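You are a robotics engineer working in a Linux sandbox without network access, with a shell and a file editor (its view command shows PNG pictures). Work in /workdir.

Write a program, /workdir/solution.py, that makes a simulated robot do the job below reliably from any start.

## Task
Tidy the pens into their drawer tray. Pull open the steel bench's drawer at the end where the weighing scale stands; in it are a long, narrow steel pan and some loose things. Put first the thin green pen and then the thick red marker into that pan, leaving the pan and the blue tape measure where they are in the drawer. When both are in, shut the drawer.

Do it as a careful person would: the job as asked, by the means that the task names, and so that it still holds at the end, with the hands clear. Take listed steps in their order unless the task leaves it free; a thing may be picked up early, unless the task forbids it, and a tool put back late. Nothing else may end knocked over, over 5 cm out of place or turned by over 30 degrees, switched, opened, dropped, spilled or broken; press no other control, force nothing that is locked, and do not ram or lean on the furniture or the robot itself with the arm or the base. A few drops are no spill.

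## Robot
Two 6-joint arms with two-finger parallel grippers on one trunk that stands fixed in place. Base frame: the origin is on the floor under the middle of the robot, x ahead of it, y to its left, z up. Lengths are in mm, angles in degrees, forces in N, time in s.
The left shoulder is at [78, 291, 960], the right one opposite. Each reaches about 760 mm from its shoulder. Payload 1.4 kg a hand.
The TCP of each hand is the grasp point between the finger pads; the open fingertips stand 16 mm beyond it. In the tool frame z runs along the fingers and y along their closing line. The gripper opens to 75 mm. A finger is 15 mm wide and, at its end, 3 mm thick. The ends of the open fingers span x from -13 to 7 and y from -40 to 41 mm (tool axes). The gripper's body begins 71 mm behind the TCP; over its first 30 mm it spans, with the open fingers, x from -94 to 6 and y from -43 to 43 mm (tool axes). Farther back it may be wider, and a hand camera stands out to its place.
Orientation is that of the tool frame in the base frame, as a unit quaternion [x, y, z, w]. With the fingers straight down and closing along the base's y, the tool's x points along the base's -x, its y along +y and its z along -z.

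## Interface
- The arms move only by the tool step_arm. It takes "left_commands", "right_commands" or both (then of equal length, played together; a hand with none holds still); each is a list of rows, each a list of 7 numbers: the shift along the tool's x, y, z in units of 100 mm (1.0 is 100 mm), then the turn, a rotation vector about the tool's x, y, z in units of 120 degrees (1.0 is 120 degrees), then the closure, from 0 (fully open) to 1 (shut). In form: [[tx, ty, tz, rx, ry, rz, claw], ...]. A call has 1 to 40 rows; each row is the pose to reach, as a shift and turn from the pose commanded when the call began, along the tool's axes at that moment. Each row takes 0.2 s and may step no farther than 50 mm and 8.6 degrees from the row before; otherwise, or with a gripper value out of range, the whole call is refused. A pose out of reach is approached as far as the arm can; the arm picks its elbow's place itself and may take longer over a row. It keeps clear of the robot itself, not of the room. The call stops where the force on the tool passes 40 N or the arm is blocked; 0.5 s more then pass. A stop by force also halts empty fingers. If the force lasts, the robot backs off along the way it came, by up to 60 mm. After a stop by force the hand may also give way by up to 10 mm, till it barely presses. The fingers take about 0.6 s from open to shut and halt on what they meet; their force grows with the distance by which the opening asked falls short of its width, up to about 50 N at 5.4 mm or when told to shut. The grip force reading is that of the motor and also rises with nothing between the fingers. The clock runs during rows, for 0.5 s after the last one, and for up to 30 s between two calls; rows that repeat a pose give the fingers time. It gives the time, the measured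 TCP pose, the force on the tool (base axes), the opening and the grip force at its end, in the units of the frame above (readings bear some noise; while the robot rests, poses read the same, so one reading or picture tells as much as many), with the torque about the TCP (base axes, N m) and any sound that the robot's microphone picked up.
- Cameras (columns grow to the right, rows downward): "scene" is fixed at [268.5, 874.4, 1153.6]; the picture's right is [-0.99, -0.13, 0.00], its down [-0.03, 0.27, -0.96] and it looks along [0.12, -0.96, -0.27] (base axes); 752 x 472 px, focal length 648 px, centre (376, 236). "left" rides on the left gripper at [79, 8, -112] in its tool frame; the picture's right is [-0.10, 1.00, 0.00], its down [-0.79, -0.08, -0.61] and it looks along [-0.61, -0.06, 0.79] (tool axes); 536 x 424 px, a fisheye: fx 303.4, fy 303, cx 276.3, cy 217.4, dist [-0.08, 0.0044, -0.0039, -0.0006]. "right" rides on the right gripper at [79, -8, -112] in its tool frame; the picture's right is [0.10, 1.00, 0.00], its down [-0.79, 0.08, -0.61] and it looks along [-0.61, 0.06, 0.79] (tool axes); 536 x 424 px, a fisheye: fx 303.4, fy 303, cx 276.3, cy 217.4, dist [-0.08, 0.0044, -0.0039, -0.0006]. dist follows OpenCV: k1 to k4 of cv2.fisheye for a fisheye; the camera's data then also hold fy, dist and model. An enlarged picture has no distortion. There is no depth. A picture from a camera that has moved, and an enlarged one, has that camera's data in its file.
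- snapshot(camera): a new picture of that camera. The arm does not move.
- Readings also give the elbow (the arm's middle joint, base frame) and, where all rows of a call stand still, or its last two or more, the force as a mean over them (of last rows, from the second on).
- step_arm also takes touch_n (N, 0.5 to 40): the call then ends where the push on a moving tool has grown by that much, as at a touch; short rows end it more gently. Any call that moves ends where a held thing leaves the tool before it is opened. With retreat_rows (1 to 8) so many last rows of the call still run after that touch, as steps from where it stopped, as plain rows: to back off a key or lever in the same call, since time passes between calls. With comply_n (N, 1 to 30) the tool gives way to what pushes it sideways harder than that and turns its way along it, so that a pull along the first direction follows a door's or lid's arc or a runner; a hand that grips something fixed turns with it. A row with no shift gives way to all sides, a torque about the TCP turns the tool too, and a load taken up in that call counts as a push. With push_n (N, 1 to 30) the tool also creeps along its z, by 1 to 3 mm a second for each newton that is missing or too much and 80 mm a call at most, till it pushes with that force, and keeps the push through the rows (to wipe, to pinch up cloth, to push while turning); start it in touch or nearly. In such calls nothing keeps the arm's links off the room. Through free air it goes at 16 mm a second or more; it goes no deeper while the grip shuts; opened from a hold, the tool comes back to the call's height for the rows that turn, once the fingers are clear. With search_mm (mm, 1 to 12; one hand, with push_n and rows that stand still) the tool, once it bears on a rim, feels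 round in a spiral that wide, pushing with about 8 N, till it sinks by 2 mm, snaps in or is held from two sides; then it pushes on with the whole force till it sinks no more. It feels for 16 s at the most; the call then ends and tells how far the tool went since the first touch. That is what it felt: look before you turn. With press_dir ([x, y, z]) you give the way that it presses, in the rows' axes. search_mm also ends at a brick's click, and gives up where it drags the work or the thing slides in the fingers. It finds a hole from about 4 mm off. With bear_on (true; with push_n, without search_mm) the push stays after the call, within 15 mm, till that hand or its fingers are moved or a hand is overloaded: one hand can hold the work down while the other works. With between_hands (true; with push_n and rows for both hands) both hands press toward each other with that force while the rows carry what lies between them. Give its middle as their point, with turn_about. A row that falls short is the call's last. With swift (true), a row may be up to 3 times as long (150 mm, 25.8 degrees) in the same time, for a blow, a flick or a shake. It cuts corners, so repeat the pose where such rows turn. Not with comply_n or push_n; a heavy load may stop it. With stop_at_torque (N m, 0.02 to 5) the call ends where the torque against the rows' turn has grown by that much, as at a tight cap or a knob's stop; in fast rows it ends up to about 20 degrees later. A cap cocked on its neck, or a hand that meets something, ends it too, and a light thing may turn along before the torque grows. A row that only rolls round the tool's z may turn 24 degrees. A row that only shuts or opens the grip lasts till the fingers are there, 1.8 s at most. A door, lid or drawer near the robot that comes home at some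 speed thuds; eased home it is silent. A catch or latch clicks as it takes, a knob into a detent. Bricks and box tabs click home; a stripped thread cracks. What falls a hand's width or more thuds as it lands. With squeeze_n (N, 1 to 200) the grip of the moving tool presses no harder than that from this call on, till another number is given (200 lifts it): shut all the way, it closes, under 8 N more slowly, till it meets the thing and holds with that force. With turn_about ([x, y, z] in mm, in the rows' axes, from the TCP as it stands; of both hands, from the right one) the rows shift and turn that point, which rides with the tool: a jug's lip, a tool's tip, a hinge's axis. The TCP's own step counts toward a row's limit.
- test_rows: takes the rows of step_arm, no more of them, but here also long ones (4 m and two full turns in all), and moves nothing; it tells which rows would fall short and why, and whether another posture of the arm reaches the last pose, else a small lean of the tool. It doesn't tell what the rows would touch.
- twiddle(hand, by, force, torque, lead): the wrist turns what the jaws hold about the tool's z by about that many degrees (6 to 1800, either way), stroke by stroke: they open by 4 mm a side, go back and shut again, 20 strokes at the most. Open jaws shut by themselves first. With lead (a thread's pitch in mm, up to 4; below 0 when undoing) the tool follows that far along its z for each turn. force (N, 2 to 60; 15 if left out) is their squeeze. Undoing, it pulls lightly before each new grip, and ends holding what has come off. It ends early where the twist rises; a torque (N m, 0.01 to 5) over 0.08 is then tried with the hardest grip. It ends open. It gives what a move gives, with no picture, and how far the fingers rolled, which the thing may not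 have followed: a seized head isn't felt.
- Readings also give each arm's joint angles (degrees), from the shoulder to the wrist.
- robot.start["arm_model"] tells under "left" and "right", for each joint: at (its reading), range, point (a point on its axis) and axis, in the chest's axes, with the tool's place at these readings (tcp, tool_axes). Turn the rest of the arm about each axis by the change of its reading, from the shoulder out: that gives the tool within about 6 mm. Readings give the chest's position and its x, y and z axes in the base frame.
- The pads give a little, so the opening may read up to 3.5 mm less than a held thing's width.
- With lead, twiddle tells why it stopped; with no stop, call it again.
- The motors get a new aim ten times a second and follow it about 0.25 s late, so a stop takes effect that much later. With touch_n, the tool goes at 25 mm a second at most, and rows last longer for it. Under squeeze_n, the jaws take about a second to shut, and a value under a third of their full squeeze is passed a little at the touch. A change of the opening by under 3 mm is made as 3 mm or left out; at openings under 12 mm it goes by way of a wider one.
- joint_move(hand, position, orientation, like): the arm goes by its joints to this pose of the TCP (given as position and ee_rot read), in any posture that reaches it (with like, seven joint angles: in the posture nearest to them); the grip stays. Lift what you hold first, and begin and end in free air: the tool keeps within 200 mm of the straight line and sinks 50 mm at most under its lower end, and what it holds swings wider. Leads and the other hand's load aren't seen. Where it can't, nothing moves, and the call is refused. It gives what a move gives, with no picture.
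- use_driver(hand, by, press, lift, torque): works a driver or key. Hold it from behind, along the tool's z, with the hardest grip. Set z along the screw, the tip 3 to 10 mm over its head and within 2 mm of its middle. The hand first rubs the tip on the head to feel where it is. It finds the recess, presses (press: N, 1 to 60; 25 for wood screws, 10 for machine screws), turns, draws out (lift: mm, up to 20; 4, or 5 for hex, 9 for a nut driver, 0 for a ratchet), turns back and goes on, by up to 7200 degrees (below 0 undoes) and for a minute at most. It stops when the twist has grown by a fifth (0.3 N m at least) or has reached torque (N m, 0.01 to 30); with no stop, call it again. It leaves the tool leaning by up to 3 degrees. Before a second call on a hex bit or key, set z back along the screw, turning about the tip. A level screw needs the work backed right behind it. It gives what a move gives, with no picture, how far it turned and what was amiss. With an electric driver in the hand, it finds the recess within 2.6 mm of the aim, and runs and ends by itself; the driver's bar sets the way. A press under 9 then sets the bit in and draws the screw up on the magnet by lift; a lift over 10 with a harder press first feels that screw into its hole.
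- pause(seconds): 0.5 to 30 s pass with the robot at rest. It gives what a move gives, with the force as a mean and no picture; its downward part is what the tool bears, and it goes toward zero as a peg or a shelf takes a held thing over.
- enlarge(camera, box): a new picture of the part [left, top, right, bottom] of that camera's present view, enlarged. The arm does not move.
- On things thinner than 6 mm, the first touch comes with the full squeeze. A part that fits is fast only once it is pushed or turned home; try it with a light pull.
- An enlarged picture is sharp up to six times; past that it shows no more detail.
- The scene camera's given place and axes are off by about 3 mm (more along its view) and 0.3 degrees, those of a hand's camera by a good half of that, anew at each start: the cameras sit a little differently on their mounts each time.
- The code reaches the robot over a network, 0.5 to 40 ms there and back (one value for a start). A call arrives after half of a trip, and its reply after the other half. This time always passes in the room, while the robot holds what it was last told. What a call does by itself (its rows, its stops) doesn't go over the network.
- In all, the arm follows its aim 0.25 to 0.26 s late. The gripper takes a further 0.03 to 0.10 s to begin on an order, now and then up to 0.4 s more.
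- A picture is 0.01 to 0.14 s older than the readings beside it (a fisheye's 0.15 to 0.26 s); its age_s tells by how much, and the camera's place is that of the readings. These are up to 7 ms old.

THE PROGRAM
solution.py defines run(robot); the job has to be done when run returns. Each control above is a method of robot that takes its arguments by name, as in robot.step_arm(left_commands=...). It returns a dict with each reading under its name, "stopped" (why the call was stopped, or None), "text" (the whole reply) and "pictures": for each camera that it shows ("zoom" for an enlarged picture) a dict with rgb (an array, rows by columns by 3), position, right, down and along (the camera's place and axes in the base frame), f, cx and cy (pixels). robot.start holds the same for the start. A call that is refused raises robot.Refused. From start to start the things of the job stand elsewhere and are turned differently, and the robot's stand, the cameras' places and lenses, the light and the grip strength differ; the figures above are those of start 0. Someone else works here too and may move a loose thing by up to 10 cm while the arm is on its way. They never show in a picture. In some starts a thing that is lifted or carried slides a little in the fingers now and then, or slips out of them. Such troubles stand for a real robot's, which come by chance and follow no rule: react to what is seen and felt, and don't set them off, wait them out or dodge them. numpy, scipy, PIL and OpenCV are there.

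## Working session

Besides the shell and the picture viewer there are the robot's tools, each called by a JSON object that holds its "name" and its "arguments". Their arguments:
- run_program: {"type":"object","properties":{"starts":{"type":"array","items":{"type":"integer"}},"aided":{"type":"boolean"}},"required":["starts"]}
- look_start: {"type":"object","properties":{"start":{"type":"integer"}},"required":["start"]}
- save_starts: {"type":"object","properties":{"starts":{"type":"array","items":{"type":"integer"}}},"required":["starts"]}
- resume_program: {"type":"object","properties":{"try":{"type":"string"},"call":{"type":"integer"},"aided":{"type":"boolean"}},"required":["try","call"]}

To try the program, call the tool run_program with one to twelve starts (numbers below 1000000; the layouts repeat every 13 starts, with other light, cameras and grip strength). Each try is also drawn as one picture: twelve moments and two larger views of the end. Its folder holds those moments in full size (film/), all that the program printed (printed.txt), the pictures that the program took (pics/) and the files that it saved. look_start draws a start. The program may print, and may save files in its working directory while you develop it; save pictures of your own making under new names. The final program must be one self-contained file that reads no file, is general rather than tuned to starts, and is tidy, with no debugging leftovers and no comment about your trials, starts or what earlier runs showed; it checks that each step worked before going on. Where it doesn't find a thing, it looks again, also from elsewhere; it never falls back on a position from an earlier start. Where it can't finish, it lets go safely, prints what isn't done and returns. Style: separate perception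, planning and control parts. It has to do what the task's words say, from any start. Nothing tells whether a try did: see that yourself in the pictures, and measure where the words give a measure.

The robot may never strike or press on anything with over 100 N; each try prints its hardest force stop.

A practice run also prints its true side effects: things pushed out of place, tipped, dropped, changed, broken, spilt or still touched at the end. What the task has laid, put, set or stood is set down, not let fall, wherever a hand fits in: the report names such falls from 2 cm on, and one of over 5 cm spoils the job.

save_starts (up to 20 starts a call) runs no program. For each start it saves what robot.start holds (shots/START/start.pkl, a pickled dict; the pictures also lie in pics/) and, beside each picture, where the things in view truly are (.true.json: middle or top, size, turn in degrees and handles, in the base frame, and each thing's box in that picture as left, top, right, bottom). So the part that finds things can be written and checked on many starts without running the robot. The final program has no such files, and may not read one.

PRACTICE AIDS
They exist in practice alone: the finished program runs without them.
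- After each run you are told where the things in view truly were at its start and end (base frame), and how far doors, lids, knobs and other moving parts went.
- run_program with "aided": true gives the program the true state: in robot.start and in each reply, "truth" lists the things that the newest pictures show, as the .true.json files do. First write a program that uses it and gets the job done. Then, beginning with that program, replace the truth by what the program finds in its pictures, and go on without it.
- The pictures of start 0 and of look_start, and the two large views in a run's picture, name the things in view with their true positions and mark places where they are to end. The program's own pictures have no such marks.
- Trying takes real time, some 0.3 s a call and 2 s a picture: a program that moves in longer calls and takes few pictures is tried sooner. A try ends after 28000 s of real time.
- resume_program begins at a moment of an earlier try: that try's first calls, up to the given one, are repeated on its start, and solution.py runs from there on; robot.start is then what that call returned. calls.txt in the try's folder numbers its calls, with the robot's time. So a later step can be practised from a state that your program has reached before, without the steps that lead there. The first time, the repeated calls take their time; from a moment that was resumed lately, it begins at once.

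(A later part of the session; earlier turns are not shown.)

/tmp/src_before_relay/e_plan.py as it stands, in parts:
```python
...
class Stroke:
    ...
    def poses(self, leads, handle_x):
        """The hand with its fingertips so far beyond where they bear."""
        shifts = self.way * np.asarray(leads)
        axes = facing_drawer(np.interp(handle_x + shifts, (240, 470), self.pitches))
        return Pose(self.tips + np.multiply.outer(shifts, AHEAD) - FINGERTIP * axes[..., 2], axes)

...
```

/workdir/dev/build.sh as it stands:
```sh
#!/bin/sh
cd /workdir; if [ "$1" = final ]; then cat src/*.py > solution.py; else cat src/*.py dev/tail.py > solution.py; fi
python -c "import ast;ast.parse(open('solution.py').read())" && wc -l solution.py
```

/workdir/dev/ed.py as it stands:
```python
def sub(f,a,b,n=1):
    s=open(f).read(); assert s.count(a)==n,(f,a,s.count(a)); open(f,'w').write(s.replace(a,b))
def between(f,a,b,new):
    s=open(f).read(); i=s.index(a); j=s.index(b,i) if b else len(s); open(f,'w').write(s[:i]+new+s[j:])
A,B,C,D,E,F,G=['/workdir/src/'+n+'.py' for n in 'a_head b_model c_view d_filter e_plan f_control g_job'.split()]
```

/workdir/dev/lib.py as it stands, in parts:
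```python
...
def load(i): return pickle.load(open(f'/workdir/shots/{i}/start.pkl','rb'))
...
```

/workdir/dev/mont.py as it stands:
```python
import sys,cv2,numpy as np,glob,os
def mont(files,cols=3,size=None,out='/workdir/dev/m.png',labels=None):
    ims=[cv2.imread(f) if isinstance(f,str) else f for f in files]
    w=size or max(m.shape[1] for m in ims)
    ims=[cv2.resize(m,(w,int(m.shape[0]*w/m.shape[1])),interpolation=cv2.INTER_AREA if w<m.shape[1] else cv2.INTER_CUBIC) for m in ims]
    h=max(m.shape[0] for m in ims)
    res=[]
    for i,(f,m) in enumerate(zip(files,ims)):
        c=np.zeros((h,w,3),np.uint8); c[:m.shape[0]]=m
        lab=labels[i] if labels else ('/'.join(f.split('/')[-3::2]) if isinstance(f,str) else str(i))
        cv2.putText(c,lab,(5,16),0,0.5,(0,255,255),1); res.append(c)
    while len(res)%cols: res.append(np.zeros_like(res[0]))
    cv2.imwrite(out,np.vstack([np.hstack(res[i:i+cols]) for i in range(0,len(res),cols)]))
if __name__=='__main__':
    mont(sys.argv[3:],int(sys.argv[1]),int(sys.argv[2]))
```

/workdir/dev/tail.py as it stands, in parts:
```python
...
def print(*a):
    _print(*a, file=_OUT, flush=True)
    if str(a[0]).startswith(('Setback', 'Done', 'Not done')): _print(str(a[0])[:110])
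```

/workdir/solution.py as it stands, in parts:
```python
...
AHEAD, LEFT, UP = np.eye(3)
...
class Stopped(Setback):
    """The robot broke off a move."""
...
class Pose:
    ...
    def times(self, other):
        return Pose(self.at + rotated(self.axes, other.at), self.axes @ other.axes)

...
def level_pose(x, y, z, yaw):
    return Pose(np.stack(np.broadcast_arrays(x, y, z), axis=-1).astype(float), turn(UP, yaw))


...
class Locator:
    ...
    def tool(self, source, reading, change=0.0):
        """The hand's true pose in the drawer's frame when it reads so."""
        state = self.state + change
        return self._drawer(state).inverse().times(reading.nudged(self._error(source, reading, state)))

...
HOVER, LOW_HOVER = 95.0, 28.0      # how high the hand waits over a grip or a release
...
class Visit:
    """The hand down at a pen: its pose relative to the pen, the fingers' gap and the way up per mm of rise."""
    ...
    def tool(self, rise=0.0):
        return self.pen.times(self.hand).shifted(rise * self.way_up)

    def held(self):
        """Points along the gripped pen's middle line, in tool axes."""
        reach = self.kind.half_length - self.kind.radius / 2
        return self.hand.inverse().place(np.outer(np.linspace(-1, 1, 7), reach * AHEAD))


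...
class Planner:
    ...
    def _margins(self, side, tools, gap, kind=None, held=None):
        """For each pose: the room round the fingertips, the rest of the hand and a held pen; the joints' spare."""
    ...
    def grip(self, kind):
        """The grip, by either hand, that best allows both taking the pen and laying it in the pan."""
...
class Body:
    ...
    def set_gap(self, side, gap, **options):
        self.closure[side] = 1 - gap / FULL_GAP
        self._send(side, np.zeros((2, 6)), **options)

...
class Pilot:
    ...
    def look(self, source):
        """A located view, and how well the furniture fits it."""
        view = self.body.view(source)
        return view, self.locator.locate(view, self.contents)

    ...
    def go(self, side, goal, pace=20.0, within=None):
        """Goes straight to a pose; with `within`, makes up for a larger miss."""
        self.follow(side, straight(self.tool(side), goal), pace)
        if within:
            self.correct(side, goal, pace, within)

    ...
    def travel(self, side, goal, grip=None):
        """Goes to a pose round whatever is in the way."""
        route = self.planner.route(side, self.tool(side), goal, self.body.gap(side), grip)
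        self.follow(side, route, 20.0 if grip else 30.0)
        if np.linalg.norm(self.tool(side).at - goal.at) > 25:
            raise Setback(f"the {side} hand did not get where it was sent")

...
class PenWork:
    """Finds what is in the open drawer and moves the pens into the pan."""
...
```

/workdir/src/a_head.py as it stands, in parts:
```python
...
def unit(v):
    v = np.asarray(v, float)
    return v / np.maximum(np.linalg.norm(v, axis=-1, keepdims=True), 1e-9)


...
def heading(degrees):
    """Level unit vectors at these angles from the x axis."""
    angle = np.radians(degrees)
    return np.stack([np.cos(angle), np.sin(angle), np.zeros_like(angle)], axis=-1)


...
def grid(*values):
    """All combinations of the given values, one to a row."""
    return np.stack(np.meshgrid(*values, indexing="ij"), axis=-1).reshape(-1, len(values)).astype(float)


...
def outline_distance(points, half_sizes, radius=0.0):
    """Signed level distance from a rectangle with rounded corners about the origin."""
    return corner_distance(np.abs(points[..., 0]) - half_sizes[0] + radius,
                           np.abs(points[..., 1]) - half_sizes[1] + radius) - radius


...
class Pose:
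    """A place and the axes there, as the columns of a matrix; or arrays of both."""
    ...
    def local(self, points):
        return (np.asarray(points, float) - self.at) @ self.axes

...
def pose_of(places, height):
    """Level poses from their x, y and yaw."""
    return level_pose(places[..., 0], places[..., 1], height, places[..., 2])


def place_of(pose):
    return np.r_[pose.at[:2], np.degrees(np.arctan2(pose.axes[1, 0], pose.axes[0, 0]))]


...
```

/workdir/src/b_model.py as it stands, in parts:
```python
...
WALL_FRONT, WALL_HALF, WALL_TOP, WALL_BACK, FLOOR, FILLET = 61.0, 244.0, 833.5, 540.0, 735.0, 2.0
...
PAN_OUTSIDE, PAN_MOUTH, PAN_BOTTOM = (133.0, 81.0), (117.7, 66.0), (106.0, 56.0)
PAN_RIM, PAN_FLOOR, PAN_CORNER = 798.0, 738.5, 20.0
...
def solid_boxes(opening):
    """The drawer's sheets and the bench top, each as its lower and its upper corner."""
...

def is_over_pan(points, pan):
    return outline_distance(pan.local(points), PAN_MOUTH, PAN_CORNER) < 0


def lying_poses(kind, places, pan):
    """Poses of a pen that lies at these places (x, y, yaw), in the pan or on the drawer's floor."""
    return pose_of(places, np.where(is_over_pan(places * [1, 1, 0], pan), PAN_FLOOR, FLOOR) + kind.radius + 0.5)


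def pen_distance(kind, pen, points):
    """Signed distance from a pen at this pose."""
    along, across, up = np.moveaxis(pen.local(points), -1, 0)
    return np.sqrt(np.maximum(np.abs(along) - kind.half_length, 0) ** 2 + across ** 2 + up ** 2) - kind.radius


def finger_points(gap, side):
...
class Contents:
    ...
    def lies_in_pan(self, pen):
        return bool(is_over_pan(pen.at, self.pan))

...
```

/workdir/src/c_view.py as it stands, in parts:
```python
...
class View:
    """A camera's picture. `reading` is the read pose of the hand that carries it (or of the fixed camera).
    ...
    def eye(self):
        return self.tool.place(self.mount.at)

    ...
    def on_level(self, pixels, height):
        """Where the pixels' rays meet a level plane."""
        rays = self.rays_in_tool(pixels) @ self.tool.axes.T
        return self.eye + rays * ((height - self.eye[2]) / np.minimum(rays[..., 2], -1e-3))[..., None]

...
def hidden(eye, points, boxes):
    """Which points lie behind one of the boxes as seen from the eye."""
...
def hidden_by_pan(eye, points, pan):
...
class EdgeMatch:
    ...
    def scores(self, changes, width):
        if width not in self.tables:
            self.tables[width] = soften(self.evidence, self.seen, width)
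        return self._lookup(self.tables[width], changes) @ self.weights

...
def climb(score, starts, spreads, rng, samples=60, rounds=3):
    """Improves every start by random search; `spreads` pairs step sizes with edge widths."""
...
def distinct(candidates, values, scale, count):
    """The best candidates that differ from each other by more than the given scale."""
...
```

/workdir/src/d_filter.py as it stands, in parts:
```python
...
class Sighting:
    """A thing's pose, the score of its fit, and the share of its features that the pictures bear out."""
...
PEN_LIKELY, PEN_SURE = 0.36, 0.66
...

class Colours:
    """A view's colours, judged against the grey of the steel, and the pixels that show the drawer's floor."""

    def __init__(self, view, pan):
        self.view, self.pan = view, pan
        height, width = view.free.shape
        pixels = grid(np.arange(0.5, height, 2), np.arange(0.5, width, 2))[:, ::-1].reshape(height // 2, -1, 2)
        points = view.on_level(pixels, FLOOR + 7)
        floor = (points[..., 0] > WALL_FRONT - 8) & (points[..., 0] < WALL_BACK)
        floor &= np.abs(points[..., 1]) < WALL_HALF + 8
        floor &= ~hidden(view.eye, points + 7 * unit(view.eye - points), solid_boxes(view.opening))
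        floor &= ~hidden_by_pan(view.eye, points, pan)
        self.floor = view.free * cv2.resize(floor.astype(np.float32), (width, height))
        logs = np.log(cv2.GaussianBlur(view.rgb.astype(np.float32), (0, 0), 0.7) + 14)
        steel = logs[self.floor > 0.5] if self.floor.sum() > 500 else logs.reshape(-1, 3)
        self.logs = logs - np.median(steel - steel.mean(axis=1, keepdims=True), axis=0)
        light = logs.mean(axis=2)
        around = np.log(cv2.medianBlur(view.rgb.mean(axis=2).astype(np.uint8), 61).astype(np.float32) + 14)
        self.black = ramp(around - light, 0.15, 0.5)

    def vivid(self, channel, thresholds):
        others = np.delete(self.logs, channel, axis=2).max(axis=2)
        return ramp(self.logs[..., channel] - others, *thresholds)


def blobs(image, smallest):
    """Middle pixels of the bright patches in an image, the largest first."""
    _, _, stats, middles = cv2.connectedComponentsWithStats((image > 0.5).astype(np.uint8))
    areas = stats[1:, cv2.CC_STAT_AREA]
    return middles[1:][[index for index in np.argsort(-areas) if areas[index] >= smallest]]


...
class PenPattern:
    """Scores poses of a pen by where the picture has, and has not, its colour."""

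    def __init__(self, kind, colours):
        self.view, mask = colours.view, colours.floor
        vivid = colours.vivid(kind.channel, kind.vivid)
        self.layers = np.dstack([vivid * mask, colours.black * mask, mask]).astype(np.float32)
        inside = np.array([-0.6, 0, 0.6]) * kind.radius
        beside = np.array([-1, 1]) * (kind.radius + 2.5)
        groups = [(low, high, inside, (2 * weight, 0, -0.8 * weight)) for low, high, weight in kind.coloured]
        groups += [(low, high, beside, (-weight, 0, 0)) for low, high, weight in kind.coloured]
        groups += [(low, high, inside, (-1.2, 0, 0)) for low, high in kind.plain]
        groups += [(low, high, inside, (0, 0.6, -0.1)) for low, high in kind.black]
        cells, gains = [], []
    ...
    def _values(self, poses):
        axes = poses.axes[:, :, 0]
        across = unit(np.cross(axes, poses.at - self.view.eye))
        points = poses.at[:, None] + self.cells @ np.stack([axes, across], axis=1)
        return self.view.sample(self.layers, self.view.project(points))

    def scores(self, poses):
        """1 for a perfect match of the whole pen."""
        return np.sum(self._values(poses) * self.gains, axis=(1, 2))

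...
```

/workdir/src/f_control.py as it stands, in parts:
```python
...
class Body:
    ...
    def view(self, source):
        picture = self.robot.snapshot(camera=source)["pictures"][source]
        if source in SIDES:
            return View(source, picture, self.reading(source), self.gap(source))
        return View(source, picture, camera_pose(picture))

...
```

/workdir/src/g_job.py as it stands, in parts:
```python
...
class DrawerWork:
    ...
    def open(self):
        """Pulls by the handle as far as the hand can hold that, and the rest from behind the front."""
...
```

View /workdir/runs/020_start154/film.png

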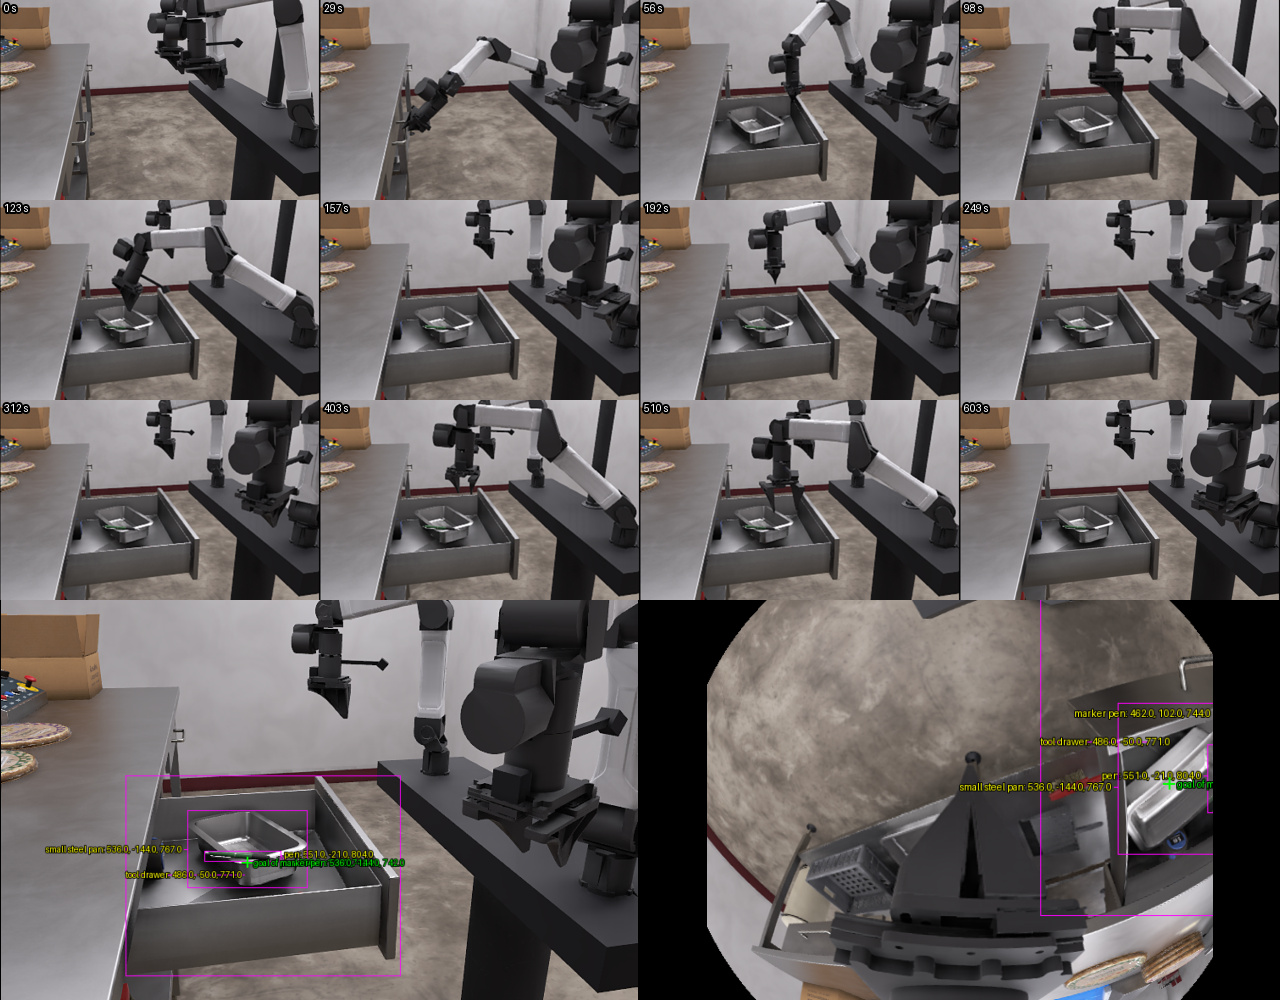

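```bash
cd /workdir && cp -r src /tmp/src_before_rim && python - <<'EOF'
exec(open('dev/ed.py').read())
between(B,'def is_over_pan(points, pan):','def pen_distance','''def is_over_pan(points, pan):
    return outline_distance(pan.local(points), PAN_MOUTH, PAN_CORNER) < 0


def lying_poses(kind, places, pan, on_rim=False):
    """Poses of a pen that lies at these places (x, y, yaw): on the floor, in the pan or across its rim."""
    ground = PAN_RIM if on_rim else np.where(is_over_pan(places * [1, 1, 0], pan), PAN_FLOOR, FLOOR)
    return pose_of(places, ground + kind.radius + 0.5)


def lies_on_rim(pen):
    return pen.at[2] > PAN_RIM


''')
sub(B,"return bool(is_over_pan(pen.at, self.pan))","return bool(is_over_pan(pen.at, self.pan)) and not lies_on_rim(pen)")
between(D,'class Colours:','''        logs = np.log(cv2.GaussianBlur''','''class Colours:
    """A view's colours, judged against the grey of the steel, and where it shows the floor and the pan's top."""

    def __init__(self, view, pan):
        self.view, self.pan = view, pan
        self.floor, self.rim = self._showing(FLOOR + 7), self._showing(PAN_RIM + 7)
''')
sub(D,'''    def vivid(self, channel, thresholds):''','''    def _showing(self, level):
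        """The pixels that show this level inside the drawer."""
        view, (height, width) = self.view, self.view.free.shape
        pixels = grid(np.arange(0.5, height, 2), np.arange(0.5, width, 2))[:, ::-1].reshape(height // 2, -1, 2)
        points = view.on_level(pixels, level)
        shown = (points[..., 0] > WALL_FRONT - 8) & (points[..., 0] < WALL_BACK)
        shown &= np.abs(points[..., 1]) < WALL_HALF + 8
        shown &= ~hidden(view.eye, points + 7 * unit(view.eye - points), solid_boxes(view.opening))
        shown &= ~hidden_by_pan(view.eye, points, self.pan)
        return view.free * cv2.resize(shown.astype(np.float32), (width, height))

    def vivid(self, channel, thresholds):''')
sub(D,'''    """Scores poses of a pen by where the picture has, and has not, its colour."""

    def __init__(self, kind, colours):
        self.view, mask = colours.view, colours.floor
''','''    """Finds a pen that lies flat, below or on the pan's rim, by where the picture has and has not its colour."""

    def __init__(self, kind, colours, on_rim):
        self.kind, self.view, self.pan, self.on_rim = kind, colours.view, colours.pan, on_rim
        mask = colours.rim if on_rim else colours.floor
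''')
between(D,'''    def scores(self, poses):
        """1 for a perfect match''',None,'''    def _scores(self, poses):
        """1 for a perfect match of the whole pen; none rests on the rim with its middle outside the pan."""
        overhang = np.maximum(outline_distance(self.pan.local(poses.at), PAN_OUTSIDE, PAN_CORNER), 0)
        return np.sum(self._values(poses) * self.gains, axis=(1, 2)) - self.on_rim * overhang / 20

    def _seen(self, pose):
        """The share of the pen's coloured parts that this view would show."""
        weights = np.maximum(self.gains[:, 0], 0)
        return weights @ self._values(pose[None])[0, :, 2] / weights.sum()

    def fit(self, starts, stiffness=0.0):
        """The best sighting near one of these places; stiffness holds it close to the first."""
        poses_at = partial(lying_poses, self.kind, pan=self.pan, on_rim=self.on_rim)

        def score(places, _=None):
            return self._scores(poses_at(places)) - stiffness * np.sum((places - starts[0]) ** 2, axis=1)

        chosen = distinct(starts, score(starts), np.diag([4.0, 4.0, 8.0]), 6)
        places, values = climb(score, chosen, [(np.eye(3) * size, None) for size in (3.0, 1.2, 0.5)],
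                               np.random.default_rng(0))
        pose = poses_at(places[np.argmax(values)])
        return Sighting(pose, self._scores(pose[None])[0], self._seen(pose))

    def search(self):
        """The best sighting at any of the largest patches of the pen's colour."""
        spots = np.concatenate([np.arange(low + 3, high, 10) for low, high, _ in self.kind.coloured])
        yaws, along = grid(np.arange(0, 360, 6), spots).T
        level = (PAN_RIM if self.on_rim else FLOOR) + self.kind.radius
        starts = [np.column_stack([(patch - along[:, None] * heading(yaws))[:, :2], yaws])
                  for patch in self.view.on_level(blobs(self.layers[..., 0], 12)[:5], level)]
        return self.fit(np.vstack(starts)) if starts else Sighting()


def find_pen(kind, colours, known=None):
    """The best sighting of a pen. It stays near a known pose, and off the rim, unless another fits clearly better."""
    below, on_rim = PenPattern(kind, colours, False), PenPattern(kind, colours, True)
    best, raised = below.search(), on_rim.search()
    if raised.score > max(best.score + 0.1, PEN_SURE):
        best = raised
    if known is None:
        return best
    near = (on_rim if lies_on_rim(known) else below).fit(place_of(known)[None], 0.0007)
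    return best if best.score > max(near.score + 0.15, 0.3) else near


''')
EOF
dev/build.sh final; cat dev/ov.py | head -30
cat > dev/t30.py <<'EOF'
# floor fit against rim fit on logged views, with the pen's true height
import sys,glob,pickle,numpy as np
sys.path.insert(0,'/workdir'); import solution as S
np.set_printoptions(precision=0,suppress=True,linewidth=200)
n=0; worst=[]
for r in sorted(sum((glob.glob('/workdir/runs/'+a+'*') for a in sys.argv[1:]),[])):
    L=pickle.load(open(r+'/log.pkl','rb')); K=pickle.load(open(r+'/looks.pkl','rb'))
    for k in K:
        if k['pan'] is None or k['source']=='scene' or k['opening']<300: continue
        T={}
        for _,o in L[:k['call']+1]:
            for t in o.get('truth') or []: T[t['name']]=t
        v=S.View(k['source'],L[k['call']][1]['pictures'][k['source']],S.Pose(*k['reading']),k['gap']); v.tool=S.Pose(*k['tool']); v.opening=k['opening']
        c=S.Colours(v,S.pose_of(np.array(k['pan']),0))
        for kind,name in((S.PEN,'pen'),(S.MARKER,'marker pen')):
            if name not in T or T[name]['centre'][2]>812: continue
            a,b=(S.PenPattern(kind,c,f).search() for f in(False,True)); z=T[name]['centre'][2]; n+=1
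            true=np.r_[(np.array(T[name]['centre'])-T['tool drawer']['handles'][0])[:2],T[name]['yaw']]
            if z>795 or b.score>max(a.score,0.5): print(r[-12:],k['call'],kind.name,'z',z,'floor %.2f rim %.2f'%(a.score,b.score),b.pose and S.place_of(b.pose),'true',true,'TAKEN' if b.score>max(a.score+.1,S.PEN_SURE) else '')
print(n,'cases')
EOF
timeout 500 python dev/t30.py 015_start143 020_start154 | head -70
```

```text
1791 solution.py
# usage: ov.py run call [call...]  -> overlay of logged looks
exec(open('/workdir/dev/common.py').read())
run=glob.glob('/workdir/runs/'+sys.argv[1])[0]; L=pickle.load(open(run+'/log.pkl','rb')); K={l['call']:l for l in pickle.load(open(run+'/looks.pkl','rb'))}
fs=[]
for c in map(int,sys.argv[2:]):
    l=K[c]; v=View(l['source'],L[c][1]['pictures'][l['source']],Pose(*l['reading']),l['gap']); v.tool=Pose(*l['tool']); v.opening=l['opening']
    pan=None if l['pan'] is None else pose_of(l['pan'],0)
    pens={k:pose_of(l['pens'][k.name],FLOOR+k.radius) for k in PENS if k.name in l['pens']}
    im=overlay(v,v.tool,v.opening,2,pan=pan,pens=pens); cv2.putText(im,str(c),(10,30),0,1,(255,255,255),2); f='/tmp/ov%d.png'%c; cv2.imwrite(f,im); fs.append(f)
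os.system('cd /workdir; python dev/mont.py %d %d %s'%(min(len(fs),2 if len(fs)<5 else 3),900 if len(fs)<5 else 640,' '.join(fs)))
015_start143 61 green pen z 803.0 floor 0.75 rim 0.96 [185.  -9. -36.] true [182.  -8. -37.] TAKEN
015_start143 66 green pen z 803.0 floor 0.21 rim 0.97 [179.  -6. -36.] true [182.  -8. -37.] TAKEN
015_start143 70 green pen z 803.0 floor 0.08 rim 0.84 [182.  -6. -38.] true [182.  -8. -37.] TAKEN
015_start143 73 green pen z 803.0 floor 0.12 rim 0.87 [182.  -7. -38.] true [182.  -8. -37.] TAKEN
015_start143 77 green pen z 803.0 floor 0.76 rim 0.95 [184.  -9. -36.] true [182.  -8. -37.] TAKEN
015_start143 82 green pen z 803.0 floor 0.19 rim 0.93 [179.  -6. -35.] true [182.  -8. -37.] TAKEN
015_start143 86 green pen z 803.0 floor 0.12 rim 0.83 [182.  -7. -38.] true [182.  -8. -37.] TAKEN
015_start143 89 green pen z 803.0 floor 0.07 rim 0.85 [182.  -7. -38.] true [182.  -8. -37.] TAKEN
015_start143 93 green pen z 803.0 floor 0.76 rim 0.95 [185.  -9. -36.] true [182.  -8. -37.] TAKEN
015_start143 98 green pen z 803.0 floor 0.17 rim 0.35 [181.  -8. -35.] true [182.  -8. -37.] 
015_start143 102 green pen z 803.0 floor 0.09 rim 0.83 [182.  -6. -38.] true [182.  -8. -37.] TAKEN
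015_start143 105 green pen z 803.0 floor 0.12 rim 0.85 [182.  -7. -38.] true [182.  -8. -37.] TAKEN
015_start143 109 green pen z 803.0 floor 0.75 rim 0.95 [185.  -9. -36.] true [182.  -8. -37.] TAKEN
015_start143 112 green pen z 803.0 floor 0.51 rim 0.47 [187.  -8. -37.] true [182.  -8. -37.] 
015_start143 114 green pen z 803.0 floor 0.00 rim 0.00 None true [182.  -8. -37.] 
020_start154 62 green pen z 804.0 floor 0.00 rim 0.00 None true [255.  29. 158.] 
020_start154 65 green pen z 804.0 floor 0.00 rim 0.00 None true [255.  29. 158.] 
020_start154 69 green pen z 804.0 floor 0.00 rim 0.42 [256.  29. 160.] true [255.  29. 158.] 
020_start154 72 green pen z 804.0 floor 0.00 rim 0.22 [255.  30. 167.] true [255.  29. 158.] 
020_start154 76 green pen z 804.0 floor 0.37 rim 0.58 [258.  27. 156.] true [255.  29. 158.] 
020_start154 80 green pen z 804.0 floor 0.44 rim 0.99 [257.  28. 158.] true [255.  29. 158.] TAKEN
020_start154 84 green pen z 804.0 floor 0.00 rim 0.50 [254.  28. 158.] true [255.  29. 158.] 
020_start154 88 green pen z 804.0 floor 0.42 rim 0.98 [256.  28. 158.] true [255.  29. 158.] TAKEN
020_start154 92 green pen z 804.0 floor 0.00 rim 0.51 [258.  25. 155.] true [255.  29. 158.] 
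020_start154 95 green pen z 804.0 floor 0.00 rim 0.00 None true [255.  29. 158.] 
020_start154 98 green pen z 804.0 floor 0.00 rim 0.00 None true [255.  29. 158.] 
020_start154 102 green pen z 804.0 floor 0.00 rim 0.43 [256.  29. 160.] true [255.  29. 158.] 
020_start154 105 green pen z 804.0 floor 0.00 rim 0.22 [255.  29. 167.] true [255.  29. 158.] 
020_start154 109 green pen z 804.0 floor 0.35 rim 0.49 [258.  27. 156.] true [255.  29. 158.] 
020_start154 113 green pen z 804.0 floor 0.44 rim 0.99 [256.  27. 158.] true [255.  29. 158.] TAKEN
020_start154 116 green pen z 804.0 floor 0.00 rim 0.28 [257.  23. 147.] true [255.  29. 158.] 
020_start154 119 green pen z 804.0 floor 0.00 rim 0.00 None true [255.  29. 158.] 
020_start154 122 green pen z 804.0 floor 0.00 rim 0.00 None true [255.  29. 158.] 
020_start154 126 green pen z 804.0 floor 0.00 rim 0.42 [256.  29. 160.] true [255.  29. 158.] 
020_start154 129 green pen z 804.0 floor 0.00 rim 0.25 [254.  28. 160.] true [255.  29. 158.] 
020_start154 133 green pen z 804.0 floor 0.37 rim 0.54 [258.  27. 157.] true [255.  29. 158.] 
020_start154 137 green pen z 804.0 floor 0.45 rim 0.99 [257.  27. 158.] true [255.  29. 158.] TAKEN
020_start154 140 green pen z 804.0 floor 0.00 rim 0.13 [256.  21. 144.] true [255.  29. 158.] 
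020_start154 143 green pen z 804.0 floor 0.00 rim 0.00 None true [255.  29. 158.] 
020_start154 146 green pen z 804.0 floor 0.00 rim 0.00 None true [255.  29. 158.] 
020_start154 150 green pen z 804.0 floor 0.00 rim 0.43 [256.  29. 160.] true [255.  29. 158.] 
020_start154 153 green pen z 804.0 floor 0.00 rim 0.23 [254.  30. 167.] true [255.  29. 158.] 
020_start154 157 green pen z 804.0 floor 0.36 rim 0.47 [258.  27. 156.] true [255.  29. 158.] 
020_start154 161 green pen z 804.0 floor 0.43 rim 0.99 [256.  27. 158.] true [255.  29. 158.] TAKEN
020_start154 164 green pen z 804.0 floor 0.00 rim 0.24 [257.  23. 145.] true [255.  29. 158.] 
020_start154 167 green pen z 804.0 floor 0.00 rim 0.00 None true [255.  29. 158.] 
020_start154 170 green pen z 804.0 floor 0.00 rim 0.00 None true [255.  29. 158.] 
020_start154 174 green pen z 804.0 floor 0.00 rim 0.43 [256.  29. 160.] true [255.  29. 158.] 
020_start154 177 green pen z 804.0 floor 0.00 rim 0.28 [255.  30. 168.] true [255.  29. 158.] 
020_start154 181 green pen z 804.0 floor 0.36 rim 0.58 [257.  27. 156.] true [255.  29. 158.] 
020_start154 185 green pen z 804.0 floor 0.43 rim 0.98 [257.  27. 158.] true [255.  29. 158.] TAKEN
020_start154 188 green pen z 804.0 floor 0.00 rim 0.19 [256.  23. 145.] true [255.  29. 158.] 
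020_start154 191 green pen z 804.0 floor 0.00 rim 0.00 None true [255.  29. 158.] 
020_start154 194 green pen z 804.0 floor 0.00 rim 0.00 None true [255.  29. 158.] 
020_start154 198 green pen z 804.0 floor 0.00 rim 0.43 [257.  29. 160.] true [255.  29. 158.] 
020_start154 201 green pen z 804.0 floor 0.00 rim 0.23 [255.  28. 159.] true [255.  29. 158.] 
020_start154 205 green pen z 804.0 floor 0.35 rim 0.47 [258.  27. 156.] true [255.  29. 158.] 
020_start154 209 green pen z 804.0 floor 0.43 rim 0.98 [256.  28. 158.] true [255.  29. 158.] TAKEN
020_start154 212 green pen z 804.0 floor 0.00 rim 0.31 [258.  23. 147.] true [255.  29. 158.] 
020_start154 215 green pen z 804.0 floor 0.00 rim 0.00 None true [255.  29. 158.] 
020_start154 218 green pen z 804.0 floor 0.00 rim 0.00 None true [255.  29. 158.] 
020_start154 222 green pen z 804.0 floor 0.00 rim 0.43 [257.  29. 159.] true [255.  29. 158.] 
020_start154 225 green pen z 804.0 floor 0.00 rim 0.22 [255.  30. 167.] true [255.  29. 158.] 
020_start154 229 green pen z 804.0 floor 0.34 rim 0.47 [259.  27. 157.] true [255.  29. 158.] 
020_start154 233 green pen z 804.0 floor 0.43 rim 0.99 [256.  27. 158.] true [255.  29. 158.] TAKEN
020_start154 236 green pen z 804.0 floor 0.00 rim 0.33 [257.  24. 147.] true [255.  29. 158.] 
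178 cases
```

```bash
cd /workdir && (timeout 560 python dev/t30.py 012 013 > /tmp/t30a.txt 2>&1 & timeout 560 python dev/t30.py 014 020_start15[01235] > /tmp/t30b.txt 2>&1; wait); cat /tmp/t30a.txt /tmp/t30b.txt | cut -c1-150
```

```text
479 cases
332 cases
```

```bash
cd /workdir && cat > dev/tail_rim.py <<'EOF'

# ---- practice only: leave each pen across a corner of the rim once, to test the recovery ----
_carry1, _left = PenWork._carry, set()
def _on_rim(w, grip):
    if grip.kind in _left: return _carry1(w, grip)
    _left.add(grip.kind); P = w.pilot.planner; best = None
    for a, b, flip, d in product((1, -1), (1, -1), (0, 180), (-12, 0, 12)):
        pen = w.contents.pan.times(level_pose(a * 97, b * 46, PAN_RIM + grip.kind.radius + 3, -45 * a * b + flip + d))
        v = Visit(grip.side, grip.kind, pen, grip.hand, 2 * grip.kind.radius + 8, UP)
        m = np.min([P._margins(v.side, v.tool(r)[None], v.gap, v.kind, v.held() if r > 25 else None)[:, 0] for r in (12, 30, HOVER)], axis=0).min()
        if best is None or m > best[0]: best = m, v
    v = best[1]; print('RIM', grip.kind.name, best[0], place_of(v.pen))
    w.pilot.travel(v.side, v.tool(HOVER), grip); w.pilot.look(v.side); w.pilot.go(v.side, v.tool(20), 10, within=2); w.pilot.go(v.side, v.tool(), 5)
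    w.body.set_gap(v.side, v.gap); w.pilot.go(v.side, v.tool(HOVER), 8)
    raise Stopped('left on the rim on purpose')
PenWork._carry = _on_rim
EOF
dev/build.sh && cat dev/tail_rim.py >> solution.py
```

```text
1849 solution.py
```

{"name": "run_program", "arguments": {"starts": [156,157,159,161,163,167], "aided": true}}

```text
start 156: the program ran to its end; ended at 304 s after 145 calls; force stops 0; side effects: none; picture: runs/021_start156/film.png
truly, at the start (base frame, mm): tool drawer middle [816.0, 0.0, 771.0], slid to 0.0 (shut 0.0, open 380.0)
truly, at the end (base frame, mm): tool drawer middle [816.0, 0.0, 771.0], slid to -0.0 (shut 0.0, open 380.0); pen middle [815.0, -106.0, 743.0], turned 91.0 degrees; small steel pan middle [790.0, -100.0, 767.0], turned -90.0 degrees; marker pen middle [772.0, -98.0, 749.0], turned 94.0 degrees
truly, parts that move: tool drawer slides from 0 (shut) to 380 (open) mm: 0 at the start, 0 to 380 on the way, -0 at the end; bucket handle turns from 93 (shut) to -93 (open) degrees: 93 at the start, 93 to 93 on the way, 93 at the end
Setback: left on the rim on purpose
Setback: left on the rim on purpose
Done.

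start 157: the program ran to its end; ended at 306 s after 150 calls; force stops 0; side effects: none; picture: runs/021_start157/film.png
truly, at the start (base frame, mm): tool drawer middle [816.0, -50.0, 771.0], slid to 0.0 (shut 0.0, open 380.0)
truly, at the end (base frame, mm): tool drawer middle [816.0, -50.0, 771.0], slid to -0.0 (shut 0.0, open 380.0); pen middle [858.0, -109.0, 743.0], turned -76.0 degrees; small steel pan middle [838.0, -111.0, 767.0], turned -72.0 degrees; marker pen middle [820.0, -122.0, 747.0], turned -76.0 degrees
truly, parts that move: tool drawer slides from 0 (shut) to 380 (open) mm: 0 at the start, 0 to 380 on the way, -0 at the end; bucket handle turns from 93 (shut) to -93 (open) degrees: 93 at the start, 93 to 93 on the way, 93 at the end
Setback: left on the rim on purpose
Setback: left on the rim on purpose
Done.

start 159: the program ran to its end; ended at 296 s after 133 calls; force stops 0; side effects: none; picture: runs/021_start159/film.png
truly, at the start (base frame, mm): tool drawer middle [816.0, -50.0, 771.0], slid to 0.0 (shut 0.0, open 380.0)
truly, at the end (base frame, mm): tool drawer middle [436.0, -50.0, 771.0], slid to 380.0 (shut 0.0, open 380.0); pen middle [487.0, -156.0, 743.0], turned 154.0 degrees; small steel pan middle [484.0, -173.0, 767.0], turned -27.0 degrees; marker pen middle [400.0, -39.0, 743.0], turned 167.0 degrees
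truly, parts that move: tool drawer slides from 0 (shut) to 380 (open) mm: 0 at the start, 0 to 380 on the way, 380 at the end; bucket handle turns from 93 (shut) to -93 (open) degrees: 93 at the start, 93 to 93 on the way, 93 at the end
Setback: left on the rim on purpose
Setback: the right arm stopped (stopped in row 12 (right hand): the held thing left the tool; the commanded po
Setback: something is in the way of the right hand
Setback: something is in the way of the right hand
Setback: something is in the way of the right hand
Setback: there is no room to take the red marker
Setback: there is no room to take the red marker
Setback: there is no room to take the red marker
Setback: there is no room to take the red marker
Not done: put the red marker in the pan; shut the drawer

start 161: the program ran to its end; ended at 301 s after 146 calls; force stops 0; side effects: none; picture: runs/021_start161/film.png
truly, at the start (base frame, mm): tool drawer middle [816.0, -100.0, 771.0], slid to 0.0 (shut 0.0, open 380.0)
truly, at the end (base frame, mm): tool drawer middle [816.0, -100.0, 771.0], slid to -0.0 (shut 0.0, open 380.0); pen middle [755.0, -184.0, 744.0], turned 89.0 degrees; small steel pan middle [771.0, -180.0, 767.0], turned -90.0 degrees; marker pen middle [793.0, -182.0, 748.0], turned 89.0 degrees
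truly, parts that move: tool drawer slides from 0 (shut) to 380 (open) mm: 0 at the start, 0 to 380 on the way, -0 at the end; bucket handle turns from 93 (shut) to -93 (open) degrees: 93 at the start, 93 to 93 on the way, 93 at the end
Setback: left on the rim on purpose
Setback: left on the rim on purpose
Done.

start 163: the program ran to its end; ended at 377 s after 174 calls; force stops 0; side effects: none; picture: runs/021_start163/film.png
truly, at the start (base frame, mm): tool drawer middle [866.0, -100.0, 771.0], slid to 0.0 (shut 0.0, open 380.0)
truly, at the end (base frame, mm): tool drawer middle [866.0, -100.0, 771.0], slid to -0.0 (shut 0.0, open 380.0); pen middle [916.0, -269.0, 744.0], turned -17.0 degrees; small steel pan middle [885.0, -237.0, 767.0], turned 167.0 degrees; marker pen middle [893.0, -221.0, 747.0], turned -14.0 degrees
truly, parts that move: tool drawer slides from 0 (shut) to 380 (open) mm: 0 at the start, 0 to 380 on the way, -0 at the end; bucket handle turns from 93 (shut) to -93 (open) degrees: 93 at the start, 93 to 93 on the way, 93 at the end
Setback: left on the rim on purpose
Setback: the fingers missed the green pen
Setback: left on the rim on purpose
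Done.

start 167: the program ran to its end; ended at 353 s after 166 calls; force stops 1, the hardest at 40 N; side effects: none; picture: runs/021_start167/film.png
truly, at the start (base frame, mm): tool drawer middle [866.0, -50.0, 771.0], slid to 0.0 (shut 0.0, open 380.0)
truly, at the end (base frame, mm): tool drawer middle [866.0, -50.0, 771.0], slid to 0.0 (shut 0.0, open 380.0); pen middle [927.0, -131.0, 743.0], turned 112.0 degrees; small steel pan middle [915.0, -145.0, 767.0], turned -68.0 degrees; marker pen middle [889.0, -153.0, 747.0], turned -69.0 degrees
truly, parts that move: tool drawer slides from 0 (shut) to 380 (open) mm: 0 at the start, 0 to 380 on the way, 0 at the end; bucket handle turns from 93 (shut) to -93 (open) degrees: 93 at the start, 93 to 93 on the way, 93 at the end
Setback: left on the rim on purpose
Setback: left on the rim on purpose
Done.
```

```bash
cd /workdir && grep -n "plan right red" runs/021_start159/detail.txt | head -1; sed -n '/plan right red/,$p' runs/021_start159/detail.txt | cut -c1-185 | head -90; echo ======; grep -B8 -A6 "   ! " runs/021_start167/detail.txt | cut -c1-200
```

```text
101:    plan right red marker pen [129.5 185.6 168.9] along -17 z [ 32. -47. -82.] gap 42 margins [39.7 12.8 13.6  7.5]
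    plan right red marker pen [129.5 185.6 168.9] along -17 z [ 32. -47. -82.] gap 42 margins [39.7 12.8 13.6  7.5]
 81   gap right 42 -> 42.0 force 0
 82   move right t 167 to [170.7 114.4 851.7] miss [ 4.7  0.4 15.1  0.2 -1.5 -0.7] F [-7.8 -4.5  0.3] gap 42.0
 83 look right sc 36 0.90 0.00 op 381.2 (true 380.0) yaw -0.0 err [-1.2 -1.7  0.1 -1.  -0.2  0.1  0.2 -1.8 -2.7 -0.1  0.  -0.1] at [175.4 112.1 864.2]
      red marker 0.96 seen 1.00 [129.  185.9 168.5] true [132. 188. 169.]
 84   move right t 171 to [152.1 157.4 784.7] miss [-3.4 -0.9 -0.3  0.3  0.3  0.3] F [-5.1 -3.9  0.9] gap 42.0
 85 look right sc 26 0.85 0.00 op 382.2 (true 380.0) yaw -0.1 err [-1.5 -1.7 -0.2 -1.  -0.3  0.1 -0.1 -1.1 -4.8 -0.4  0.  -0.1] at [148.9 157.3 781.8]
      red marker 0.97 seen 1.00 [129.4 187.6 168.9] true [132. 188. 169.]
 86   move right t 172 to [150.4 164.4 776.7] miss [ 2.5  0.4 -2.4  0.2  0.1 -0. ] F [-5.8 -4.3  1.1] gap 42.0
 87   move right t 174 to [150.4 164.4 776.7] miss [-1.4 -0.3 -6.6 -0.2  0.5  0.1] F [ 3.1  1.9 -0.1] gap 42.0
 88   move right t 175 to [145.  177.2 752.7] miss [-0.1  0.6  8.6  0.6 -0.5  0.2] F [-4.5 -4.   1.2] gap 42.0
 89   move right t 177 to [145.  177.2 754.7] miss [ 0.7  1.3  5.9  0.1 -0.  -0. ] F [-7.1 -4.9  2.7] gap 42.0
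 90   move right t 178 to [145.  177.2 754.7] miss [0.7 1.7 6.  0.5 0.1 0.1] F [4.3 1.4 3.8] gap 42.0
 91   gap right 0 -> 16.1 force 22
   ! 92 stopped in row 12 (right hand): the held thing left the tool; the commanded pose is now the measured one []
Setback: the right arm stopped (stopped in row 12 (right hand): the held thing left the tool; the commanded pose is now the measured one)
 93   gap right 42 -> 42.5 force 0
 94   move right t 187 to [170.6 116.4 851.7] miss [-2.  -0.7 -8.5 -1.1  0.9 -0.1] F [ 1.7  1.7 -2.6] gap 42.5
 95   gap right 75 -> 75.0 force 0
 96   move right t 191 to [ 151. -130.  968.] miss [-0.   1.3  1.1  0.9 -0.1 -0.3] F [ 0.4  0.8 -1.1] gap 75.0
 97 look right sc 86 0.82 0.27 op 381.3 (true 380.0) yaw -0.0 err [-1.2 -1.5  0.1 -0.9 -0.3  0.2  0.4  2.8  2.   0.1 -0.  -0.1] at [ 150.9 -124.4  976.3]
      pan 20 0.57 [ 237.3 -116.9  151. ] true [ 237. -117.  -29.]
      green pen 0.97 seen 1.00 [ 241.  -102.6  152.6] true [ 240. -101.  152.]
      red marker 0.59 seen 0.61 [154.4  10.5 167.1] true [154.  11. 167.] unsure
 98   gap right 0 -> 0.0 force 0
 99   move right t 199 to [ 162.7 -149.7  968. ] miss [-1.2 -2.4  1.2  0.1 -0.7 -0.4] F [-5.1 -1.3 -1. ] gap 0.0
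100 look right sc 92 0.78 0.32 op 382.4 (true 380.0) yaw -0.1 err [-1.2 -1.5  0.4 -0.9 -0.3  0.2  1.1  0.6  3.  -0.   0.2 -0.4] at [ 163.2 -154.3  970.5]
      pan 41 0.64 [ 236.9 -116.7  151. ] true [ 237. -117.  -29.]
      green pen 0.98 seen 1.00 [ 240.6 -102.5  152.3] true [ 240. -101.  152.]
      red marker 0.59 seen 0.61 [153.2  10.8 167.1] true [154.  11. 167.] unsure
101   move right t 204 to [   3.6 -382.5  992.7] miss [ 4.9 -2.4 -0.5 -0.3  0.5  0.6] F [ 2.2 -1.1  0.8] gap 0.0
102   gap left 75 -> 75.0 force 0
103   move left t 209 to [151. 130. 948.] miss [ 0.4  0.9  3.  -0.2 -0.5  0.2] F [-5.9  3.9 -1.5] gap 75.0
104 look left sc 66 0.83 0.00 op 381.2 (true 380.0) yaw -0.1 err [-0.7 -3.6 -0.7 -1.   1.5 -0.5 -0.1 -0.6 -0.1  0.2 -0.2  0. ] at [155.2 126.  949. ]
      pan 60 0.71 [ 236.8 -116.7  151. ] true [ 237. -117.  -29.]
      green pen 0.90 seen 1.00 [ 240.7 -101.9  151.9] true [ 240. -101.  152.]
      red marker 0.86 seen 1.00 [155.3  11.6 167.5] true [154.  11. 167.]
    plan right red marker pen [155.3  11.6 167.5] along -25 z [-14.  12. -98.] gap 47 margins [-1.4  0.3 -1.1 19.5]
105   move left t 219 to [ -0.7 480.4 988.5] miss [-1.  -4.5 -0.7  0.4  0.3  0.1] F [-2.3 -2.1 -2. ] gap 75.0
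106   gap right 47 -> 47.3 force 0
107   move right t 225 to [168.9  21.3 848.6] miss [ 1.9  1.5  6.1  0.7 -0.3  0.1] F [-5.7 -3.9 -0.4] gap 47.3
108 look right sc 49 0.84 0.00 op 381.5 (true 380.0) yaw -0.1 err [-1.   0.4  0.1 -0.9 -0.3  0.2 -0.5  0.1 -1.9  0.1  0.1 -0.3] at [168.7  22.3 849.8]
      red marker 0.78 seen 0.84 [155.2  12.  167.7] true [154.  11. 167.]
109   move right t 227 to [176.5  11.9 781.6] miss [-5.   7.4 30.5  0.6 -0.4  0.2] F [-2.1  1.8 11.1] gap 47.3
Setback: something is in the way of the right hand
110   gap right 47 -> 47.3 force 0
111   move right t 230 to [168.8  21.7 848.6] miss [  2.   -4.8 -30.6  -0.4   0.4   0.2] F [-5.9 -3.4 -0.5] gap 47.3
112   gap right 75 -> 75.0 force 0
113   move right t 234 to [ 151. -130.  968.] miss [-2.1 -2.2 -7.3 -1.5  0.6 -0.6] F [ 2.7  1.1 -0.7] gap 75.0
114 look right sc 95 0.86 0.09 op 380.5 (true 380.0) yaw -0.1 err [-1.   0.6  0.2 -0.9 -0.2  0.2  0.7  2.   1.   0.2 -0.1 -0. ] at [ 149.4 -130.1  963.7]
      pan 19 0.61 [ 236.7 -116.7  151.3] true [ 237. -117.  -29.]
      green pen 0.98 seen 1.00 [ 240.4 -102.7  152.6] true [ 240. -101.  152.]
      red marker 0.59 seen 0.61 [153.9  11.  167.9] true [154.  11. 167.]
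    plan right red marker pen [153.9  11.  167.9] along -26 z [-13.  10. -99.] gap 47 margins [-1.2  0.6 -1.7 18.7]
115   gap right 47 -> 47.3 force 0
116   move right t 245 to [169.5  18.7 848.4] miss [ 2.5 -2.2  8.7  0.5 -0.4  0. ] F [-4.  -4.  -0.5] gap 47.3
117 look right sc 48 0.82 0.00 op 380.4 (true 380.0) yaw -0.1 err [-1.   0.5  0.1 -0.9 -0.2  0.2 -0.3 -0.3 -1.5  0.1  0.2 -0.2] at [170.9  14.2 854.5]
      red marker 0.75 seen 0.80 [154.3  11.6 168.6] true [154.  11. 167.]
118   move right t 247 to [176.9  11.1 781.4] miss [ 0.2  6.  31.6  0.8 -0.9 -0.4] F [ 3.   4.3 14.1] gap 47.3
Setback: something is in the way of the right hand
119   gap right 47 -> 47.3 force 0
120   move right t 250 to [170.   19.7 848.4] miss [  2.8  -4.  -30.8  -0.7   0.5   0.3] F [-5.5 -4.6  0.6] gap 47.3
121   gap right 75 -> 75.0 force 0
122   move right t 255 to [ 151. -130.  968.] miss [-1.1 -0.4 -9.2 -1.1  0.9 -0.1] F [ 0.8  0.8 -1.6] gap 75.0
123 look right sc 93 0.87 0.14 op 379.8 (true 380.0) yaw -0.1 err [-1.   0.6  0.2 -0.9 -0.2  0.2  0.8  1.8  1.   0.1 -0.2 -0.1] at [ 150.8 -128.2  961.3]
      pan 19 0.62 [ 236.8 -117.4  150.7] true [ 237. -117.  -29.]
      green pen 0.98 seen 1.00 [ 240.4 -102.6  152.4] true [ 240. -101.  152.]
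      red marker 0.59 seen 0.61 [154.2  11.8 168.6] true [154.  11. 167.]
    plan right red marker pen [154.2  11.8 168.6] along -26 z [-10.  -3. -99.] gap 47 margins [-3.2  1.1 -2.5 29.7]
124   gap right 47 -> 47.7 force 0
125   move right t 265 to [171.    5.3 847.5] miss [ 1.1  3.1  5.4  0.6 -0.4 -0.1] F [-1.  -1.4  0.2] gap 47.7
126 look right sc 50 0.82 0.00 op 380.2 (true 380.0) yaw -0.1 err [-0.9  0.5  0.1 -0.9 -0.2  0.2  0.1 -1.2 -0.8  0.1  0.2 -0.3] at [171.6   5.2 851.1]
      red marker 0.60 seen 0.61 [155.   11.8 168.4] true [154.  11. 167.]
127   move right t 268 to [178.1   6.  780.5] miss [-1.3  2.4 35.7  0.5 -0.4  0.1] F [-4.6 -4.6 14.5] gap 47.7
Setback: something is in the way of the right hand
128   gap right 47 -> 47.7 force 0
129   move right t 271 to [171.8   5.3 847.5] miss [  5.1   2.6 -29.6   0.5  -0.5   0.1] F [1.8 1.2 4.3] gap 47.5
130   gap right 75 -> 74.6 force 0
131   move right t 274 to [ 151. -130.  973.] miss [  0.2  -2.3 -12.3  -2.4   1.8  -0.3] F [ 1.5  1.2 -1.1] gap 74.6
132 look right sc 72 0.71 0.10 op 380.9 (true 380.0) yaw -0.1 err [-0.9  0.5  0.2 -0.9 -0.2  0.3  1.1  1.1  1.6  0.2 -0.2 -0.1] at [ 152.9 -130.   963.2]
      pan 22 0.74 [ 238.4 -123.3  153.2] true [ 238. -123.  -27.]
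      green pen 0.97 seen 1.00 [ 242.2 -108.8  154.3] true [ 241. -106.  154.]
      red marker 0.59 seen 0.61 [154.4  11.2 168.4] true [154.  11. 167.]
Setback: there is no room to take the red marker
Setback: there is no room to take the red marker
Setback: there is no room to take the red marker
Setback: there is no room to take the red marker
133   move right t 296 to [   3.2 -381.8  991.1] miss [-2.4 -1.9  2.9  0.2 -0.4 -0. ] F [0.4 0.5 0. ] gap 74.6
Not done: put the red marker in the pan; shut the drawer
======
152 look right sc 56 0.75 0.68 op 383.7 (true 380.0) yaw 0.0 err [-9.4 -1.1  1.1 -1.1 -0.3  0.1 -3.2  0.5 -1.6 -0.3 -0.5 -0.2] at [ -9.8 -70.7 907.3]
153   move right t 326 to [ 15.7 -70.  840.1] miss [ 0.8  1.6  5.8  0.1 -1.   0.3] F [0.  0.8 2.2] gap 0.0
154   move right t 327 to [ 15.7 -70.  840.1] miss [-0.7 -0.5 -1.1 -0.4  0.   0.1] F [-1.2 -0.5  0.7] gap 0.0
156   move right t 336 to [389.6 -70.  830.5] miss [-24.9  -5.5 -26.2  -4.    5.   -3.4] F [-19.2  -2.8   6. ] gap 0.0
157   move right t 339 to [ 85.9 -70.  830.5] miss [-22.6  -5.4 -25.8  -3.9   4.9  -3.9] F [-20.9  -3.3   5.5] gap 0.0
158   move right t 340 to [ 51.6 -70.  830.5] miss [-23.3  -5.6 -26.   -4.1   5.1  -4. ] F [-19.7  -3.    5.5] gap 0.0
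159   move right t 341 to [ 52.3 -70.  830.5] miss [-23.5  -5.3 -25.9  -4.    5.1  -4.1] F [-21.4  -4.    5.3] gap 0.0
160   move right t 342 to [ 52.5 -70.  830.5] miss [-24.   -5.4 -25.9  -4.1   5.5  -4.1] F [-24.7  -5.2   7. ] gap 0.0
   ! 161 stopped in row 3 (right hand): the force on the tool passed its limit at 40 N (the readings are from after the stop); the commanded pose is now the measured one []
162   move right t 345 to [  6.  -70.  830.5] miss [-21.6  -4.  -24.1  -4.4   5.8  -4.1] F [ 5.3  1.  -0.9] gap 0.0
163   move right t 347 to [-78.4 -67.3 836.5] miss [-4.4  1.  -4.  -0.7  1.6 -0. ] F [ 4.7  1.6 -2.3] gap 0.0
164 look right sc 34 0.89 0.63 op 3.9 (true 0.0) yaw 0.0 err [-9.9 -1.1  0.9 -1.1 -0.4  0.1 -5.  -0.  -2.4 -0.2 -0.   0.1] at [-84.3 -66.9 831.6]
166   move right t 353 to [-432.4 -382.4  987.6] miss [-3.9  2.7 -3.1  0.3 -1.   0. ] F [-0.8  2.4 -2.5] gap 0.0
Done.
```

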